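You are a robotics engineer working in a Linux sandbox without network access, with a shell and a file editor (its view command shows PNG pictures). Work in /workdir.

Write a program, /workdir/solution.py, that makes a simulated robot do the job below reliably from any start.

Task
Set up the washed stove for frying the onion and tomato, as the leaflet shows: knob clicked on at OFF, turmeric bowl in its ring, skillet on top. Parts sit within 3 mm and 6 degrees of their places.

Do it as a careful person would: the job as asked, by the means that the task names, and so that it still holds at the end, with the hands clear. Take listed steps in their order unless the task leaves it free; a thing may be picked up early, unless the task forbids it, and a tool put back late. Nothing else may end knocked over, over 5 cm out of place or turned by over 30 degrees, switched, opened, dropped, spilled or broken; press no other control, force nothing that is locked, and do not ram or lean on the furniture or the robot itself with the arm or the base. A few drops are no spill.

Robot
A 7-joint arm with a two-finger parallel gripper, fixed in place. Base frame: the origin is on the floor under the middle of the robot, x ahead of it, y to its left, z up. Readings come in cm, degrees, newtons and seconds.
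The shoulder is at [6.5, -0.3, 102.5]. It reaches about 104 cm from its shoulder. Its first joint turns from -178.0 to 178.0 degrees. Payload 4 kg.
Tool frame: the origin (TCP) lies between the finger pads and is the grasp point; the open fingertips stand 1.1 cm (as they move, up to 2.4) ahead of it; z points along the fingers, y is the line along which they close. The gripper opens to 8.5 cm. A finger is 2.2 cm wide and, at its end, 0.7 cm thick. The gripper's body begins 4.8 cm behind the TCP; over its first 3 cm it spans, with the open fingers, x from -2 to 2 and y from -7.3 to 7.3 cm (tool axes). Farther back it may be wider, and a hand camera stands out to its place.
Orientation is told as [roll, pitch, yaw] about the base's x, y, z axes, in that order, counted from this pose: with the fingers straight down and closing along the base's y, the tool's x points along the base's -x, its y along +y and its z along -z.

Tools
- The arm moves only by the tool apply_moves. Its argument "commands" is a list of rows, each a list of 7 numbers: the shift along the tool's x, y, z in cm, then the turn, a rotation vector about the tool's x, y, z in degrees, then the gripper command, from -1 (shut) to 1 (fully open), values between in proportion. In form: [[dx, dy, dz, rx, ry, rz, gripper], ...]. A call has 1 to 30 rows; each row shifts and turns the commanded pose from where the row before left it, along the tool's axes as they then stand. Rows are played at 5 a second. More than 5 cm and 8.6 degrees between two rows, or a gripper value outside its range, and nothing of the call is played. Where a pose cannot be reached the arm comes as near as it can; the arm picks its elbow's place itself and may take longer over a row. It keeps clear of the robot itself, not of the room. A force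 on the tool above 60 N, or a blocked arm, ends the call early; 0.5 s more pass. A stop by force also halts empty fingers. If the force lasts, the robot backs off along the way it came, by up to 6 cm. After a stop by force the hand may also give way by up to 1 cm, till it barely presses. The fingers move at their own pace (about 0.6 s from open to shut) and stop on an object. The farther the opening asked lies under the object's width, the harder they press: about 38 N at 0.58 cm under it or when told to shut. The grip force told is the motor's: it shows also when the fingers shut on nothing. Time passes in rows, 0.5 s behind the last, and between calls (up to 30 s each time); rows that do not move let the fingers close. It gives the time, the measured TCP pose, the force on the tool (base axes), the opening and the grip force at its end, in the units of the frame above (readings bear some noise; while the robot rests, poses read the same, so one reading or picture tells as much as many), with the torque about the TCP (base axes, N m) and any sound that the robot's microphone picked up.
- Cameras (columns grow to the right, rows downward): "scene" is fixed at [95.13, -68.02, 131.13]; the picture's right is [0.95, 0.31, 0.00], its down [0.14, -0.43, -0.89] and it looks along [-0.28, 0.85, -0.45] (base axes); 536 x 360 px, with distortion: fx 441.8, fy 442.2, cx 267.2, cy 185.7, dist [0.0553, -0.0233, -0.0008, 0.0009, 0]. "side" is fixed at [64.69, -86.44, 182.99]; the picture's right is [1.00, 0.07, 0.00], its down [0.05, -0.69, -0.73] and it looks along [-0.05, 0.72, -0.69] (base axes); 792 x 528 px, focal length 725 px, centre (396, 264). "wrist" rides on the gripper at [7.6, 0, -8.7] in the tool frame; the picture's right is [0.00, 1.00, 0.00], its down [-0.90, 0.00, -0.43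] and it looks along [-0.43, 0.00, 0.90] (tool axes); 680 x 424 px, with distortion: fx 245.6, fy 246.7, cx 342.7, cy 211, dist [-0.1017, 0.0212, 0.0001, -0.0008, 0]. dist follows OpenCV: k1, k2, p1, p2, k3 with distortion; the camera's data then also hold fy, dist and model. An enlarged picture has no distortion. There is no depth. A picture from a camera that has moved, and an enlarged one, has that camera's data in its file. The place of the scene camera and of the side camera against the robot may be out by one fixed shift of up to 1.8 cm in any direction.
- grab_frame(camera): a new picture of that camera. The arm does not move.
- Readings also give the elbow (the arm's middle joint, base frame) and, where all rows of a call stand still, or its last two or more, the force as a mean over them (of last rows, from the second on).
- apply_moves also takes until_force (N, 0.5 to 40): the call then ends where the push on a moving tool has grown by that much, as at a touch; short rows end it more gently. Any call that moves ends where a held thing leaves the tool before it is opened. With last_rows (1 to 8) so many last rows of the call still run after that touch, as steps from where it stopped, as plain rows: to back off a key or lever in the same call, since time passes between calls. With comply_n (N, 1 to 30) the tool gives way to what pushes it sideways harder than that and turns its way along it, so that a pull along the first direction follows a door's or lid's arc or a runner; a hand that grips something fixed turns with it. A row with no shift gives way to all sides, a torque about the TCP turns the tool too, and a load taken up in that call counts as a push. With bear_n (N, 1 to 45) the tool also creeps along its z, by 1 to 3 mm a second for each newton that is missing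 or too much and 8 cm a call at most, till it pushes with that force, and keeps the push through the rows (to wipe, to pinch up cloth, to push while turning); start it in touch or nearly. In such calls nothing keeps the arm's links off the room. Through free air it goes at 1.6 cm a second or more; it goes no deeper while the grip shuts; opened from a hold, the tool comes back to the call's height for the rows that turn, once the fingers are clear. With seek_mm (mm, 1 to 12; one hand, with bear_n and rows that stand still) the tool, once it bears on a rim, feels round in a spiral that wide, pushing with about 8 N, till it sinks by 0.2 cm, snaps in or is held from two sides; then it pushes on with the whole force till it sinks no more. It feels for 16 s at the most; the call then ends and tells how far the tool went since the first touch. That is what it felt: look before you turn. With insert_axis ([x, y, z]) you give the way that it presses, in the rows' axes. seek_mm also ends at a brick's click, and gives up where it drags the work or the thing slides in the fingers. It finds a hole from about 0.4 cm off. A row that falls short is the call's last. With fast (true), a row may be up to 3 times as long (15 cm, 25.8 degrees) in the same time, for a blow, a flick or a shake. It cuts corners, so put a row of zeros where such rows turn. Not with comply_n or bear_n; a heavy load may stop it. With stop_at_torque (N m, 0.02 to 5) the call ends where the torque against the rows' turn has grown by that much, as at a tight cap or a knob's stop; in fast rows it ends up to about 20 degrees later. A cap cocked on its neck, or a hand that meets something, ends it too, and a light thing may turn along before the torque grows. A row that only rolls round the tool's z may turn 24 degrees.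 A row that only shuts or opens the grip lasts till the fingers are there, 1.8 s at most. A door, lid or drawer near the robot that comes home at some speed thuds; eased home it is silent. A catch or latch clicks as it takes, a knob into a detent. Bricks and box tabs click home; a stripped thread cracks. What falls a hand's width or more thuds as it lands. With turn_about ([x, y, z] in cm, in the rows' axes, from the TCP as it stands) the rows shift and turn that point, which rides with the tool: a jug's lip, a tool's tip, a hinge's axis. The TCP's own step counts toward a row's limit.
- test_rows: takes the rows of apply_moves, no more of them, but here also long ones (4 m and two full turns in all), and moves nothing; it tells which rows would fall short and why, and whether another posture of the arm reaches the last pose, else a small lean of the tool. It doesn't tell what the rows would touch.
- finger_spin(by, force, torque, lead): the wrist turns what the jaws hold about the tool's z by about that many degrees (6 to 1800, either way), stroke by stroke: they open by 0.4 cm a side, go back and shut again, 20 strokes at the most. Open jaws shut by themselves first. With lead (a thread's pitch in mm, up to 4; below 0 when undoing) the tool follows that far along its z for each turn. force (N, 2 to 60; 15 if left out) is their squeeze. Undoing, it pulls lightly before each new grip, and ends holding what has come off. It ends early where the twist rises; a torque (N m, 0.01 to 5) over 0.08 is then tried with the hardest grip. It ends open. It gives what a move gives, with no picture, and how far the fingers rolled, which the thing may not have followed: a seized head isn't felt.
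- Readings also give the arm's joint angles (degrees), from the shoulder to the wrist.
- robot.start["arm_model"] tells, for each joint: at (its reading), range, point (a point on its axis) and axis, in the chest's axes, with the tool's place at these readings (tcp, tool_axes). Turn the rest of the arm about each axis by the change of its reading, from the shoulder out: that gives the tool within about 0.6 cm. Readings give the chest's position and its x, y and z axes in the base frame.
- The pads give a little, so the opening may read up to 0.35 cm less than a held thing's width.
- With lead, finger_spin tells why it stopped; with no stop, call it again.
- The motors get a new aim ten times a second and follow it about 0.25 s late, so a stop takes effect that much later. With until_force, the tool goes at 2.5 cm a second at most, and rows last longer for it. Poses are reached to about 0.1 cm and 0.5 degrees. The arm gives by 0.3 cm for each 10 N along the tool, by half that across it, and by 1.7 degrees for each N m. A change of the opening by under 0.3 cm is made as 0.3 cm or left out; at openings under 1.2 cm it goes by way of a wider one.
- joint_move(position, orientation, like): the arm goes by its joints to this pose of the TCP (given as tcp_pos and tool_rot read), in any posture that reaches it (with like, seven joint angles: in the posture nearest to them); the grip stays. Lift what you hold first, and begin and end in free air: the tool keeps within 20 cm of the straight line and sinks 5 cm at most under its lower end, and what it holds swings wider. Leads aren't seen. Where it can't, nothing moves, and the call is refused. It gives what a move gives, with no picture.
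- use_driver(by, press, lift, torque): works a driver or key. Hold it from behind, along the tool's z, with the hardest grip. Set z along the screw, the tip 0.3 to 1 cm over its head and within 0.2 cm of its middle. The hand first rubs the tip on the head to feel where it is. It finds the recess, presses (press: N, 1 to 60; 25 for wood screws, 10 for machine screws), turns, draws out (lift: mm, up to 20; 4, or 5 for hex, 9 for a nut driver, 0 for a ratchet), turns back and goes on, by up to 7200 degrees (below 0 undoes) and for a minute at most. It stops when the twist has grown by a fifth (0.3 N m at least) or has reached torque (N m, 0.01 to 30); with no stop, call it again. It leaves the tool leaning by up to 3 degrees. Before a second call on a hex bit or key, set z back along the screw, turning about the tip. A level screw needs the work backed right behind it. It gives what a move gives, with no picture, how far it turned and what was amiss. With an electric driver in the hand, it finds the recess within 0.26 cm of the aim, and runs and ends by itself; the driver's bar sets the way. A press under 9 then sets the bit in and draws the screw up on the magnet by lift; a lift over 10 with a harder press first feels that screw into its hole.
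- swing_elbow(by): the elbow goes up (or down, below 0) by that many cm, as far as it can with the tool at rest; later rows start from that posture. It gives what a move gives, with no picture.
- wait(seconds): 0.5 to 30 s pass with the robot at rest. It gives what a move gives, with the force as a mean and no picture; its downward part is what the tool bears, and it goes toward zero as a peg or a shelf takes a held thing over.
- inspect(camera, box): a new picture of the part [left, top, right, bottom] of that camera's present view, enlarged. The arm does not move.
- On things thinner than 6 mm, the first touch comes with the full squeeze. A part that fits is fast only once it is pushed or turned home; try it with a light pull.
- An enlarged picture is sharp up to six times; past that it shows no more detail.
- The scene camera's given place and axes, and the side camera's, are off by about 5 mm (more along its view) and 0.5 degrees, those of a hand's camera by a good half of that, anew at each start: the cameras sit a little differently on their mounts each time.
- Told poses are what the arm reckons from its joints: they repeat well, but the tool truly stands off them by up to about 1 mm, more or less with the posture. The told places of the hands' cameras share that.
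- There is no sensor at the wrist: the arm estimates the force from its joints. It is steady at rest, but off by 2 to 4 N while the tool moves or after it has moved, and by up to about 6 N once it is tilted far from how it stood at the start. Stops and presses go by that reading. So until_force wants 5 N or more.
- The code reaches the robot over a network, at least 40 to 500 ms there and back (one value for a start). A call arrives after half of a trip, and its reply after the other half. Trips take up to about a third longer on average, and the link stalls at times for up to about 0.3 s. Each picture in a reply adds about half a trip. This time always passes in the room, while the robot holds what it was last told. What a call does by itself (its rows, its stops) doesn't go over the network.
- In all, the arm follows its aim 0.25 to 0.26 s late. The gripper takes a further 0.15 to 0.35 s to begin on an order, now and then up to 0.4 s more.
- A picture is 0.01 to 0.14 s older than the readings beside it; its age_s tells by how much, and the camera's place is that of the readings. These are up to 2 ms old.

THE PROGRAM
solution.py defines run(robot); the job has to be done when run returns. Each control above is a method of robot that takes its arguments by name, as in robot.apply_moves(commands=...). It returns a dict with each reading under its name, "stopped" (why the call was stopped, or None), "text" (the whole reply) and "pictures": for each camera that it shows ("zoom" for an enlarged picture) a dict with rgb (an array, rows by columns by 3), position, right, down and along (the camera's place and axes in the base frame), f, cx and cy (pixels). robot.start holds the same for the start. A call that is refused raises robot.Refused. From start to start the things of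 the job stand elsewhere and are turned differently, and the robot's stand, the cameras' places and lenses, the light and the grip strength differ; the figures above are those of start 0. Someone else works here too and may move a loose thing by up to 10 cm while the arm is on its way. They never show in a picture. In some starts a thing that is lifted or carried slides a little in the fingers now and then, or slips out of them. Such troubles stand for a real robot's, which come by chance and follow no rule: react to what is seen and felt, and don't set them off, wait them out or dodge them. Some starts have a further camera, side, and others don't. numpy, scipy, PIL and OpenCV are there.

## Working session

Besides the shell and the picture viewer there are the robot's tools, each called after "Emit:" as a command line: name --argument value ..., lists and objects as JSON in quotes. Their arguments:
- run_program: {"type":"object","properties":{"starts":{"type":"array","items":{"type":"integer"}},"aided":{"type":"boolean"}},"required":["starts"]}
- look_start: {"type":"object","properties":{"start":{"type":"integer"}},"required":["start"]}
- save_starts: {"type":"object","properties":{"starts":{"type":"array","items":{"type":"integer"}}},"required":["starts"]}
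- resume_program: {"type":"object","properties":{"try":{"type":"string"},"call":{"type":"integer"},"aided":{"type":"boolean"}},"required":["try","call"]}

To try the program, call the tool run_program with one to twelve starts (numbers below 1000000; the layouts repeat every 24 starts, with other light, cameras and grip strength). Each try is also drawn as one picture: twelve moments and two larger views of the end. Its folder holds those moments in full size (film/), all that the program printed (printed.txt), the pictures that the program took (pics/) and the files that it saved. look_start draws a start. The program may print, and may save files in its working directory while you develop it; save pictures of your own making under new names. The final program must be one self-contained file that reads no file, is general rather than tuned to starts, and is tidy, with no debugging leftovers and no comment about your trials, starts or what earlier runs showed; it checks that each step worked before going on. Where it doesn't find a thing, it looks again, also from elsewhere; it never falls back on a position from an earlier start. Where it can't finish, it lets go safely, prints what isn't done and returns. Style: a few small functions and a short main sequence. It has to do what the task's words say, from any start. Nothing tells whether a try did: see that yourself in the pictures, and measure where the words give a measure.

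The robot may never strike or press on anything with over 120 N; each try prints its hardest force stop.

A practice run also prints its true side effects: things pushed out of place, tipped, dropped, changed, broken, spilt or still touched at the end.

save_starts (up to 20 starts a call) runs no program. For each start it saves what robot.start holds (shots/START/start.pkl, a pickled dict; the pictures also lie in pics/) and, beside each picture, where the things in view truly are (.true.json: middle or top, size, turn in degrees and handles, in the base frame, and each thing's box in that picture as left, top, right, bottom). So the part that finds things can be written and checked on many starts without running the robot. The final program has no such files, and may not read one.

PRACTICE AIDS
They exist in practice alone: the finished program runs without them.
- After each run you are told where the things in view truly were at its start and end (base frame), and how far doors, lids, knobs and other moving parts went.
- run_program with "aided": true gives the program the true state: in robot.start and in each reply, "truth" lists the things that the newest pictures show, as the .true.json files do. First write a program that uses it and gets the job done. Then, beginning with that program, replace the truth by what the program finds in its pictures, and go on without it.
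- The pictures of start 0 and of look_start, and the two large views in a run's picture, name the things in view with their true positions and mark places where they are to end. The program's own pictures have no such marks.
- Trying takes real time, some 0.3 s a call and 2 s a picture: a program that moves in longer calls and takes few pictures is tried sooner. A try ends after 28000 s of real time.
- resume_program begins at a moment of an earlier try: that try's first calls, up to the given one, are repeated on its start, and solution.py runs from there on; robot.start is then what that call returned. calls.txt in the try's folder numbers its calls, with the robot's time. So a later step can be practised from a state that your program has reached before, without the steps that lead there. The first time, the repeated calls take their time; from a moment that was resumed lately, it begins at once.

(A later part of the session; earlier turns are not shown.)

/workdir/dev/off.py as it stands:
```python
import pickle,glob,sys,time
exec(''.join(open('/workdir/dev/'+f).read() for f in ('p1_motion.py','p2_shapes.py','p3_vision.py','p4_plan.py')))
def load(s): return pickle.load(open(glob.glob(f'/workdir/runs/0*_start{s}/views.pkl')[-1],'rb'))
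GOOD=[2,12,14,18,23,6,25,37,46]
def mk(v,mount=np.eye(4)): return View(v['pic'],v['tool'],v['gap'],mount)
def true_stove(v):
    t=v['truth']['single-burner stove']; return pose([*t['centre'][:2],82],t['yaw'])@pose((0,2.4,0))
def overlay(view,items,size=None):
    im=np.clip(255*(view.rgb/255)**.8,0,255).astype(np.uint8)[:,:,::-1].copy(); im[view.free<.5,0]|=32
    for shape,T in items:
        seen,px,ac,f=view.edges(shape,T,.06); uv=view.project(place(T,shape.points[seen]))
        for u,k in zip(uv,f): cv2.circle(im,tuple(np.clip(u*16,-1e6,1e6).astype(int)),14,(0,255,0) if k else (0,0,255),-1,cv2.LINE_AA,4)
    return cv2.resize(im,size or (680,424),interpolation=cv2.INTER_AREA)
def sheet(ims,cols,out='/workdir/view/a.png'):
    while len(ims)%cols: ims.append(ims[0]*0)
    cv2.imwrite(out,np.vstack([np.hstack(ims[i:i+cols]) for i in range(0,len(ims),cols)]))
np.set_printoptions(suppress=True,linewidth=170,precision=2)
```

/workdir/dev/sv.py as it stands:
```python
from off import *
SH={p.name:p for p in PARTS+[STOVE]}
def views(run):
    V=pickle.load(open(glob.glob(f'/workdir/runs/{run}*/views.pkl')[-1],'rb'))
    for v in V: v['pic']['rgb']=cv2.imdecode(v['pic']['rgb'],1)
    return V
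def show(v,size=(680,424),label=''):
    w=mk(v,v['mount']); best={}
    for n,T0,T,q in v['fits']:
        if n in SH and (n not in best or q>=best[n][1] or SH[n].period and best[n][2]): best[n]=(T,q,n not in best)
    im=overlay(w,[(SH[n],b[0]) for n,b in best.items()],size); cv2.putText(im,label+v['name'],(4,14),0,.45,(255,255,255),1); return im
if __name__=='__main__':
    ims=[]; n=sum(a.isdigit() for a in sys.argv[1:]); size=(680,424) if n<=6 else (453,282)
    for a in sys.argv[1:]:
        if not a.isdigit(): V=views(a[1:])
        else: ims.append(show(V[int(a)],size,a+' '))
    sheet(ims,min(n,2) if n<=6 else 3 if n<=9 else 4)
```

Emit:
run_program --starts '[1,2,3,4,5,6]' --aided true

```text
start 1: the program ran to its end; ended at 690 s after 416 calls; force stops 0; side effects: none; picture: runs/018_start1/film.png
truly, at the start (base frame, cm): single-burner stove middle [68.1, 33.2, 78.6], turned -45.0 degrees; drip ring middle [88.2, -6.1, 74.7], turned 42.0 degrees; burner head middle [44.1, 39.0, 75.8], turned 75.0 degrees; flame ring middle [36.2, 52.6, 74.7], turned 38.0 degrees; flame spreader middle [34.7, 42.6, 74.8], turned -127.0 degrees; pronged stand middle [52.4, 58.0, 76.7], turned -54.0 degrees; turmeric bowl middle [77.3, 10.3, 75.3], turned -61.0 degrees; onion skillet middle [101.7, 13.4, 76.8], turned -30.0 degrees; gas knob middle [24.8, 63.4, 75.3], turned 132.0 degrees
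truly, at the end (base frame, cm): single-burner stove middle [68.1, 33.2, 78.6], turned -45.0 degrees; drip ring middle [69.8, 34.9, 82.7], turned 87.0 degrees; burner head middle [69.8, 34.9, 82.4], turned 60.0 degrees; flame ring middle [69.8, 34.9, 84.4], turned 7.0 degrees; flame spreader middle [69.8, 34.9, 85.4], turned -157.0 degrees; pronged stand middle [69.7, 34.9, 84.7], turned -135.0 degrees; turmeric bowl middle [54.2, 30.8, 83.3], turned -33.0 degrees; onion skillet middle [75.2, 30.0, 90.3], turned -43.0 degrees; gas knob middle [65.6, 19.0, 83.5], turned -46.0 degrees
The stove is set up.

start 2: the program ran to its end; ended at 472 s after 306 calls; force stops 0; side effects: none; picture: runs/018_start2/film.png
truly, at the start (base frame, cm): single-burner stove middle [54.7, 45.4, 78.6], turned -44.0 degrees; drip ring middle [72.3, 8.6, 74.7], turned -43.0 degrees; burner head middle [27.7, 39.9, 75.8], turned -179.0 degrees; flame ring middle [21.6, 53.9, 74.7], turned 132.0 degrees; flame spreader middle [13.9, 60.8, 74.8], turned 25.0 degrees; pronged stand middle [37.2, 66.8, 76.7], turned -147.0 degrees; turmeric bowl middle [63.3, 19.3, 75.3], turned 16.0 degrees; onion skillet middle [86.0, 22.9, 76.8], turned -47.0 degrees; gas knob middle [16.9, 70.8, 75.3], turned 0.0 degrees
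truly, at the end (base frame, cm): single-burner stove middle [54.7, 45.4, 78.6], turned -44.0 degrees; drip ring middle [56.3, 47.0, 82.7], turned -9.0 degrees; burner head middle [56.4, 47.1, 82.4], turned 167.0 degrees; flame ring middle [56.4, 47.1, 84.4], turned 103.0 degrees; flame spreader middle [56.4, 47.1, 85.4], turned -18.0 degrees; pronged stand middle [56.3, 47.0, 84.7], turned 135.0 degrees; turmeric bowl middle [40.6, 42.8, 83.3], turned -46.0 degrees; onion skillet middle [61.5, 42.0, 90.3], turned -44.0 degrees; gas knob middle [52.2, 31.1, 83.5], turned -45.0 degrees
The stove is set up.

start 3: the program ran to its end; ended at 438 s after 253 calls; force stops 0; side effects: none; picture: runs/018_start3/film.png
truly, at the start (base frame, cm): single-burner stove middle [62.6, 41.7, 78.6], turned -44.0 degrees; drip ring middle [78.5, 3.4, 74.7], turned 137.0 degrees; burner head middle [40.6, 51.9, 75.8], turned -108.0 degrees; flame ring middle [30.2, 47.7, 74.7], turned 14.0 degrees; flame spreader middle [36.5, 38.9, 74.8], turned 111.0 degrees; pronged stand middle [46.2, 74.3, 76.7], turned 93.0 degrees; turmeric bowl middle [68.5, 13.4, 75.3], turned 62.0 degrees; onion skillet middle [90.2, 20.3, 76.8], turned -49.0 degrees; gas knob middle [28.5, 67.6, 75.3], turned -28.0 degrees
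truly, at the end (base frame, cm): single-burner stove middle [62.6, 41.7, 78.6], turned -44.0 degrees; drip ring middle [64.3, 43.5, 82.7], turned 166.0 degrees; burner head middle [64.3, 43.5, 82.4], turned -137.0 degrees; flame ring middle [64.3, 43.5, 84.4], turned -15.0 degrees; flame spreader middle [64.3, 43.6, 85.4], turned 82.0 degrees; pronged stand middle [64.4, 43.6, 84.7], turned 46.0 degrees; turmeric bowl middle [48.7, 39.2, 83.3], turned -49.0 degrees; onion skillet middle [69.3, 38.4, 90.3], turned -46.0 degrees; gas knob middle [60.2, 27.4, 83.5], turned -45.0 degrees
The stove is set up.

start 4: the program ran to its end; ended at 519 s after 250 calls; force stops 0; side effects: none; picture: runs/018_start4/film.png
truly, at the start (base frame, cm): single-burner stove middle [64.8, 28.7, 78.6], turned -46.0 degrees; drip ring middle [79.6, -11.4, 74.7], turned 98.0 degrees; burner head middle [39.1, 30.7, 75.8], turned -93.0 degrees; flame ring middle [28.2, 37.6, 74.7], turned 3.0 degrees; flame spreader middle [38.1, 41.3, 74.8], turned 105.0 degrees; pronged stand middle [47.0, 51.0, 76.7], turned -40.0 degrees; turmeric bowl middle [64.5, 1.4, 75.3], turned 111.0 degrees; onion skillet middle [95.0, 9.6, 76.8], turned -43.0 degrees; gas knob middle [32.9, 64.1, 75.3], turned -117.0 degrees; tamarind drum middle [-32.1, 33.5, 127.0], turned 55.0 degrees
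truly, at the end (base frame, cm): single-burner stove middle [64.8, 28.6, 78.6], turned -46.0 degrees; drip ring middle [66.5, 30.3, 82.7], turned 138.0 degrees; burner head middle [66.6, 30.3, 82.4], turned -80.0 degrees; flame ring middle [66.6, 30.3, 84.4], turned -29.0 degrees; flame spreader middle [66.6, 30.2, 85.4], turned 73.0 degrees; pronged stand middle [66.4, 30.2, 84.7], turned -136.0 degrees; turmeric bowl middle [51.0, 26.6, 83.3], turned -55.0 degrees; onion skillet middle [70.4, 24.4, 90.3], turned -58.0 degrees; gas knob middle [61.9, 14.5, 83.5], turned -48.0 degrees
The stove is set up.

start 5: the program ran to its end; ended at 575 s after 285 calls; force stops 0; side effects: none; picture: runs/018_start5/film.png
truly, at the start (base frame, cm): single-burner stove middle [54.9, 33.7, 78.6], turned -45.0 degrees; drip ring middle [72.0, -0.3, 74.7], turned -39.0 degrees; burner head middle [31.5, 36.9, 75.8], turned -177.0 degrees; flame ring middle [24.3, 46.0, 74.7], turned -28.0 degrees; flame spreader middle [16.8, 50.6, 74.8], turned 14.0 degrees; pronged stand middle [43.6, 59.9, 76.7], turned -104.0 degrees; turmeric bowl middle [59.9, 10.6, 75.3], turned 83.0 degrees; onion skillet middle [89.2, 13.5, 76.8], turned -52.0 degrees; gas knob middle [21.7, 57.4, 75.3], turned 158.0 degrees
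truly, at the end (base frame, cm): single-burner stove middle [54.9, 33.7, 78.6], turned -45.0 degrees; drip ring middle [56.5, 35.5, 82.7], turned 9.0 degrees; burner head middle [56.5, 35.4, 82.4], turned 109.0 degrees; flame ring middle [56.5, 35.5, 84.4], turned -102.0 degrees; flame spreader middle [56.5, 35.5, 85.4], turned -32.0 degrees; pronged stand middle [56.5, 35.4, 84.7], turned -135.0 degrees; turmeric bowl middle [40.7, 31.3, 83.3], turned 122.0 degrees; onion skillet middle [61.5, 30.3, 90.3], turned -45.0 degrees; gas knob middle [52.3, 19.5, 83.5], turned -46.0 degrees
The stove is set up.

start 6: the program ran to its end; ended at 422 s after 255 calls; force stops 0; side effects: none; picture: runs/018_start6/film.png
truly, at the start (base frame, cm): single-burner stove middle [58.4, 37.2, 78.6], turned -45.0 degrees; drip ring middle [78.0, 0.4, 74.7], turned 110.0 degrees; burner head middle [11.6, 54.3, 75.8], turned 7.0 degrees; flame ring middle [25.8, 49.9, 74.7], turned 169.0 degrees; flame spreader middle [24.0, 64.4, 74.8], turned -134.0 degrees; pronged stand middle [45.2, 60.3, 76.7], turned 122.0 degrees; turmeric bowl middle [70.4, 16.0, 75.3], turned -163.0 degrees; onion skillet middle [90.1, 21.2, 76.8], turned -40.0 degrees; gas knob middle [37.2, 79.7, 75.3], turned -4.0 degrees
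truly, at the end (base frame, cm): single-burner stove middle [58.4, 37.2, 78.6], turned -45.0 degrees; drip ring middle [60.0, 38.9, 82.7], turned 141.0 degrees; burner head middle [60.1, 38.9, 82.4], turned -53.0 degrees; flame ring middle [60.1, 38.9, 84.4], turned 124.0 degrees; flame spreader middle [60.1, 38.9, 85.4], turned -179.0 degrees; pronged stand middle [60.1, 39.0, 84.7], turned 45.0 degrees; turmeric bowl middle [44.4, 34.7, 83.3], turned -39.0 degrees; onion skillet middle [65.1, 33.7, 90.3], turned -46.0 degrees; gas knob middle [55.8, 23.0, 83.5], turned -46.0 degrees
The stove is set up.
```

```bash
cd /workdir/dev && python3 sm.py 018; grep -A12 "^SKILLET" ../runs/018_start4/log.txt | cut -c1-200; grep -h "press\|snap" ../runs/018*/log.txt | cut -c1-70 | paste - - | head
```

```text
018_start1: True err [0.06 0.03 0.07] yaw 0.2  |dring SHORT 9/0 |head 3/0 |fring 1/0 |spre 13/0 |stan 12/10 |knob~ |knob 1/11 |bowl 4/10 |skil SHORT feel |skil PICKFAIL |skil J NOT 11/47 |skil J NOT 22/41 |skil J NOT 16/103 |skil NOT 57/79 |skil PICKFAIL |skil 1/11 J || calls 416 time 689.8
018_start2: True err [0. -0.13 -0.06] yaw -0.4  |dring J 8/15 |head 13/4 |fring 6/4 |spre 5/4 |stan 19/15 |knob~ CARRYFAIL#161 |knob~ |knob 5/13 |bowl 19/15 |skil NOT 37/60 |skil 9/12 J || calls 306 time 472.1
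018_start3:  JTrue err [0.08 0.26 0.19] yaw -0.3  |dring SHORT 6/9 |head feel 4/4 |fring 11/9 |spre 18/18 |stan 16/15 |knob 6/5 |bowl 4/16 |skil SHORT CARRYFAIL#223 |skil J 24/18 J || calls 253 time 438.3
018_start4:  JTrue err [0.11 -0.06 0.03] yaw -0.6  |dring J 4/9 |head 3/10 |fring 3/9 |spre 9/10 |stan 23/21 |knob feel 9/7 |bowl 7/28 |skil J 16/28 J || calls 250 time 518.7
018_start5: True err [-0.22 -0.05 -0.13] yaw 0.2  |dring J 3/10 |head 5/10 |fring CARRYFAIL#91 |fring 17/14 |spre 8/14 |stan 6/10 |knob~ THUD CARRYFAIL#187 |knob 8/2 |bowl 25/20 |skil J 15/23 J || calls 285 time 575.1
018_start6: True err [-0.11 -0.09 -0.16] yaw 0.0  |dring 13/10 |head 6/0 |fring 12/10 |spre 7/0 |stan 13/10 |knob~ |knob 8/2 |bowl 13/10 |skil J 8/4 J || calls 255 time 422.2
SKILLET t=454 final=True twist -35>-66 tilt 22
 #220 SHORT : row 6 (row 6: joint 4 at its end (1 is at the shoulder); short by 0.3 cm and 6 F=[2.2, 1.0, -1.9] 
 #227 pick True v54 q=0.71/6 gap 0.33 err [-0.05 0.09 0.37] yaw 7.7 truetilt 1 vs plan [0.09 0.07 0.04 0.29 -0.12 0.69]
 #229 carry True gap 0.33
 #230 hand ('v55 q=0.71/4', ([0.4 , 0.49, -0.34, -0.09, 1.36, 3.17]), 'err [0.62 0.22 -0.02] yaw 10.8 truetilt 0')
 #234 hand ('v56 q=0.68/4', ([-0.03, -0.21, 0.13, 0.07, -0.21, -0.21]), 'err [0.45 -0.02 0.24] yaw 11.2 truetilt 1')
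 #237 hand ('v57 q=0.76/1', ([-0. , -0.4 , 0.11, 0.05, -0.55, 0.88]), 'err [0.24 -0.22 0.34] yaw 11.5 truetilt 1')
 #241 row 10: touch F=[2.5, 1.9, -3.9] 
 #242 put True [-0.1 0.01 0.15 0.64 0.26 0.3 ] F [2.1, 1.8, -4.7]
 #246 JOINTS [32.7 46.1 6.8 19.4 -6. 114.5 71.4]
 #248 seated True v59 q=0.69/6 [0.02 0.16 -0.05 1.78 1.49 -0. ] stove [0.08 -0.03 -0.09] | true (([-0.18, 0.22, 0. ]), (-12.0))
 #249 SHORT : row 4 (row 4: joint 6 at its end (1 is at the shoulder); short by 2.9 cm and 1 F=[1.2, 1.4, -1.0] 
 #249 JOINTS [33.2 36. 7.3 25.4 -5.7 117.2 71.8]
 #203 F=[-10.3, -3.4, 31.8] snap	 #204 press [0.8, -2.0, 1.8] None
 #219 F=[-4.7, -3.4, 30.1] snap	 #220 press [3.0, 2.5, -0.1] None
 #181 F=[-8.1, -6.1, 25.3] snap	 #182 press [0.1, -2.9, 0.7] None
 #179 F=[-7.7, -2.1, 24.2] snap	 #180 press [0.6, -1.2, -0.5] None
 #218 F=[-8.6, -4.8, 32.7] snap	 #219 press [0.9, 1.1, -0.3] None
 #192 F=[-8.6, -4.1, 25.9] snap	 #193 press [0.0, -1.7, 2.4] None
```

```bash
cd /workdir/dev && grep -B3 -A5 "carry False" ../runs/018*/log.txt | sed 's/.*018_start//; s/log.txt.//' | cut -c1-170; grep -A60 "^SKILLET" ../runs/018_start1/log.txt | grep -v "survey\|JOINTS\|carry" | cut -c1-165
```

```text
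2/GAS KNOB t=251 final=False twist 13>3 tilt 5
2/ #158 pick True v41 q=0.92/1 gap 3.80 err [-0.02 0.12 0.1 ] yaw -0.1 truetilt 0 vs plan [0.01 -0.07 -0.05 -0.01 0.04 -0.24]
2/ #160 row 15: the held thing left the tool F=[0.8, -0.2, 1.5] 
2/ #161 carry False gap 0.00
2/ #166 survey v42 ['knob']
2/GAS KNOB t=274 final=False twist -40>34 tilt 5
2/ #173 pick True v43 q=0.92/1 gap 3.76 err [0.05 -0.09 0.01] yaw 0.3 truetilt 0 vs plan [-0.01 0.05 0.01 -0.17 -0.17 -0.13]
2/ #175 carry True gap 3.76
2/ #176 hand ('v44 q=0.92/1', ([-0.14, -0.06, 0.13, 0.25, -0.66, 0.36]), 'err [-0.05 -0. 0.11] yaw 0.2 truetilt 1')
--
3/ #215 SHORT : row 10 (row 10: joint 4 at its end (1 is at the shoulder); short by 0.4 cm and F=[0.3, -1.1, 0.1] 
3/ #220 pick True v53 q=0.85/1 gap 0.44 err [-0.06 0.13 0.6 ] yaw 1.6 truetilt 1 vs plan [0. -0.03 -0.12 0.45 0.34 -0.03]
3/ #222 row 9: the held thing left the tool F=[3.2, -1.5, 0.5] 
3/ #223 carry False gap 0.00
3/ #227 survey v54 ['skil']
3/SKILLET t=393 final=True twist -39>-51 tilt 22
3/ #234 pick True v55 q=0.87/1 gap 0.44 err [0.05 0.1 0.49] yaw -0.0 truetilt 1 vs plan [-0.01 -0.04 0.01 0.14 -0.18 0.12]
3/ #236 carry True gap 0.44
3/ #237 hand ('v56 q=0.87/4', ([-0.5 , -0.01, -0.28, -0.82, 5.72, 1.4 ]), 'err [-0.17 0.26 2.99] yaw 2.2 truetilt 6')
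--
5/FLAME RING t=183 final=True twist 6>-5 tilt 0
5/ #88 pick True v26 q=0.94/1 gap 5.63 err [-0.13 -0.12 -0.07] yaw 0.0 truetilt 0 vs plan [-0.01 -0.02 0.05 0.24 0.43 -0.3 ]
5/ #90 row 5: the held thing left the tool F=[0.4, 0.6, 0.4] 
5/ #91 carry False gap 0.00
5/ #96 survey v27 ['stan', 'ring', 'knob', 'spre']
5/FLAME RING t=212 final=True twist 7>-5 tilt 0
5/ #103 pick True v28 q=0.96/1 gap 5.68 err [-0.16 -0.08 -0.07] yaw 0.0 truetilt 0 vs plan [-0.03 -0.02 0.01 -0.11 -0.06 -0.1 ]
5/ #105 carry True gap 5.63
5/ #106 hand ('v29 q=0.88/1', ([0.1 , -0. , 0.03, 0.03, 0.02, 0. ]), 'err [-0.13 -0.1 -0.05] yaw 0.0 truetilt 0')
--
5/GAS KNOB t=367 final=False twist -62>57 tilt 0
5/ #184 pick True v47 q=0.86/1 gap 3.76 err [-0.19 -0.05 -0.02] yaw -0.2 truetilt 0 vs plan [0.01 0.06 -0. 0.1 0.27 -0.04]
5/ #186 row 10: the held thing left the tool F=[-1.0, 0.6, 0.7] thud
5/ #187 carry False gap 0.00
5/ #192 survey v48 ['knob']
5/GAS KNOB t=396 final=True twist 90>22 tilt 0
5/ #199 pick True v49 q=0.89/1 gap 1.09 err [-0.19 0.01 -0.07] yaw 0.0 truetilt 0 vs plan [-0.08 -0.03 0.04 -0.08 -0.03 -0.23]
5/ #201 carry True gap 1.09
5/ #202 hand ('v50 q=0.90/1', ([0.07, -0.28, 0.09, -0.41, 0.63, 0.76]), 'err [-0.05 -0.05 0.08] yaw 0.9 truetilt 0')
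SKILLET t=403 final=True twist 75>32 tilt 22
 #240 SHORT : row 3 (row 3: joint 4 at its end (1 is at the shoulder); short by 0.4 cm and 3 F=[1.7, 0.4, 0.2] 
 #247 pick True v57 q=0.78/1 gap 0.33 err [0.12 -0.29 0.15] yaw -2.4 truetilt 0 vs plan [0.14 0.04 0. -0.53 0.03 -0.02]
 #252 hand ('v58 q=0.58/4', ([-0.91, 0.87, 0.43, 7.04, 5.43, 2.45]), 'err [-0.02 0.89 0.94] yaw 0.0 truetilt 1')
 #255 hand ('v59 q=0.55/4', ([-0.18, -0.22, 0.11, 0.12, 0.57, 0.77]), 'err [-0.28 0.5 2.7 ] yaw -0.2 truetilt 9')
 #259 hand ('v60 q=0.58/4', ([0.03, 0.44, -0.01, -1.94, -1.35, 0.4 ]), 'err [0.04 0.59 1.39] yaw -1.2 truetilt 4')
 #263 row 5: touch F=[0.5, 0.8, -0.7] 
 #265 feel_in [3.1, 1.9, 2.6] [0.14, -0.38, 0.0]
 #265 put False [0.44 -0.36 0.58 0.02 -0.42 -1.42] F [3.1, 1.9, 2.6]
SKILLET t=469 final=True twist 8>9 tilt 22
 #272 pick False v62 q=0.53/6 gap 2.01 err [-0.82 1.7 1.89] yaw -2.6 truetilt 0 vs plan False
SKILLET t=478 final=True twist 10>9 tilt 22
 #281 pick True v64 q=0.65/6 gap 0.33 err [0.07 0.07 0.24] yaw -2.2 truetilt 0 vs plan [-0.04 -0.02 -0.03 -0.64 -0.07 0.47]
 #284 hand ('v65 q=0.71/4', ([-0.71, -0.41, 0.47, -1.11, 1.35, 1.02]), 'err [-0.73 0.35 1.07] yaw -1.0 truetilt 1')
 #288 hand ('v66 q=0.71/4', ([0.57, 0.61, -0.77, 1.01, -1.89, 0.99]), 'err [0.19 0.31 0.36] yaw -0.1 truetilt 1')
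 #292 hand ('v67 q=0.68/4', ([-0.13, -0.07, 0.05, 0.24, 0.32, 0.46]), 'err [-0.02 0.41 0.73] yaw 0.5 truetilt 1')
 #296 put True [0.05 -0.04 -0.07 -0.24 -0.26 -0.14] F [1.3, 0.5, -0.7]
 #302 seated False v69 q=0.69/6 [-0.05 -0.1 1.01 -1.15 8.04 0.09] stove [0.06 0.06 -0.12] | true (([0.46, -0.08, 0. ]), (-1.0))
SKILLET t=520 final=True twist 13>9 tilt 22
 #309 pick True v71 q=0.70/6 gap 0.33 err [0.09 0.3 0.43] yaw -0.4 truetilt 0 vs plan [0.06 -0.06 -0.01 -0.5 -0.14 -0.18]
 #312 hand ('v72 q=0.46/4', ([0.3 , 0.04, -0.08, -1.17, -1.62, 0.24]), 'err [0.28 -0.01 3.02] yaw 0.5 truetilt 4')
 #316 hand ('v73 q=0.47/4', ([0.12, -0.3 , -0.45, -2.46, 1.08, -0.5 ]), 'err [0.16 -0.22 2.9 ] yaw -0.2 truetilt 5')
 #320 hand ('v74 q=0.71/4', ([-0.76, 0.16, -0.33, 1.5 , 2.57, 0.9 ]), 'err [-0.13 0.5 2.13] yaw 0.2 truetilt 4')
 #324 put True [-0.03 -0. -0.18 -0.45 -0.06 -0.06] F [-1.0, 2.4, 2.0]
 #330 seated False v76 q=0.68/6 [0.16 -0.15 0.59 5.75 0.02 0.55] stove [0.08 0.03 -0.12] | true (([0.39, -0.14, 0. ]), (0.0))
SKILLET t=561 final=True twist 9>9 tilt 22
 #339 pick True v78 q=0.71/6 gap 0.33 err [-0.38 -0.1 0.49] yaw -1.1 truetilt 0 vs plan [-0.01 -0.11 0.03 -0.06 -0.09 -0.23]
 #342 hand ('v79 q=0.44/4', ([-0.05, 1.05, -0.59, 5.71, 1.83, 3.37]), 'err [0.44 0.57 2.61] yaw 2.6 truetilt 4')
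 #346 hand ('v80 q=0.46/4', ([0.38, -0.4 , -0.52, -0. , -0.39, 0.71]), 'err [0.36 -0.16 2.77] yaw 3.1 truetilt 7')
 #350 hand ('v81 q=0.52/4', ([0.66, -0.34, -0.97, -1.73, -0.04, -0.54]), 'err [0.51 -0.84 1.69] yaw 2.5 truetilt 7')
 #354 put True [0.02 0.01 -0.27 0.16 0.05 0.09] F [0.0, 1.1, -3.8]
 #359 seated False v83 q=0.66/6 [-0.1 0.12 0.09 -0.06 9.33 0.17] stove [0.09 0.05 -0.11] | true (([-1.02, 0.12, 0. ]), (-2.0))
SKILLET t=603 final=True twist 23>20 tilt 22
 #368 pick True v85 q=0.63/6 gap 0.43 err [-0.45 0.47 1.1 ] yaw 3.2 truetilt 1 vs plan [-0.07 -0.03 -0.03 0.57 -0.09 0.5 ]
 #371 hand ('v86 q=0.55/4', ([0.11, -0.65, -0.66, -0.46, 1.14, 0.79]), 'err [-0.79 -0.3 1.47] yaw 4.0 truetilt 1')
 #375 hand ('v87 q=0.56/4', ([-0.08, 0.08, -0.68, -0.26, 1.22, 0.2 ]), 'err [-0.72 -0.27 1.84] yaw 4.2 truetilt 3')
 #377 row 10: touch F=[0.1, 0.8, -1.0] 
 #378 put True [-0.01 -0.03 0.29 -0.06 -0.04 0.14] F [0.0, 0.6, -1.6]
 #383 seated False v89 q=0.64/6 [0.44 0.37 0.65 -0.9 5.48 -2.4 ] stove [0.08 0.05 -0.1 ] | true (([0.33, 0.72, 0. ]), (-4.0))
SKILLET t=640 final=True twist 22>20 tilt 22
 #389 row 7: touch F=[-1.3, 0.8, 1.1] 
 #392 pick False v91 q=0.61/6 gap 1.95 err [0.25 -0.22 0.51] yaw -0.3 truetilt 0 vs plan False
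SKILLET t=656 final=True twist 4>9 tilt 22
 #400 pick True v93 q=0.67/6 gap 0.26 err [0.1 0.02 0.2 ] yaw -1.0 truetilt 1 vs plan [-0. 0.03 0.04 -0.36 0.22 0.33]
 #403 hand ('v94 q=0.71/4', ([-0.08, -0.1 , 0.05, 0.03, -0.34, -0.56]), 'err [-0.01 0.01 0.17] yaw -1.5 truetilt 0')
 #405 hand ('v95 q=0.66/4', ([-0. , -0.02, 0.01, 0.06, -0.01, -0.31]), 'err [0.04 0.1 0.28] yaw -2.3 truetilt 0')
 #408 put True [-0.06 0.01 0.09 0.13 -0.46 0.14] F [0.2, 1.9, 0.8]
 #414 seated True v97 q=0.77/1 [-0.01 -0.01 0.18 -0.01 0.01 0.64] stove [0.08 0.05 -0.11] | true (([0.04, 0.1 , 0. ]), (2.0))
 #415 SHORT : row 4 (row 4: joint 6 at its end (1 is at the shoulder); short by 3.0 cm and 1 F=[0.2, -1.0, -0.7] 
calls 416 time 689.8
```

```bash
cd /workdir/dev && python3 sv.py r018_start1 57 58 69 r018_start4 54 55 59
```

```text
(no output)
```

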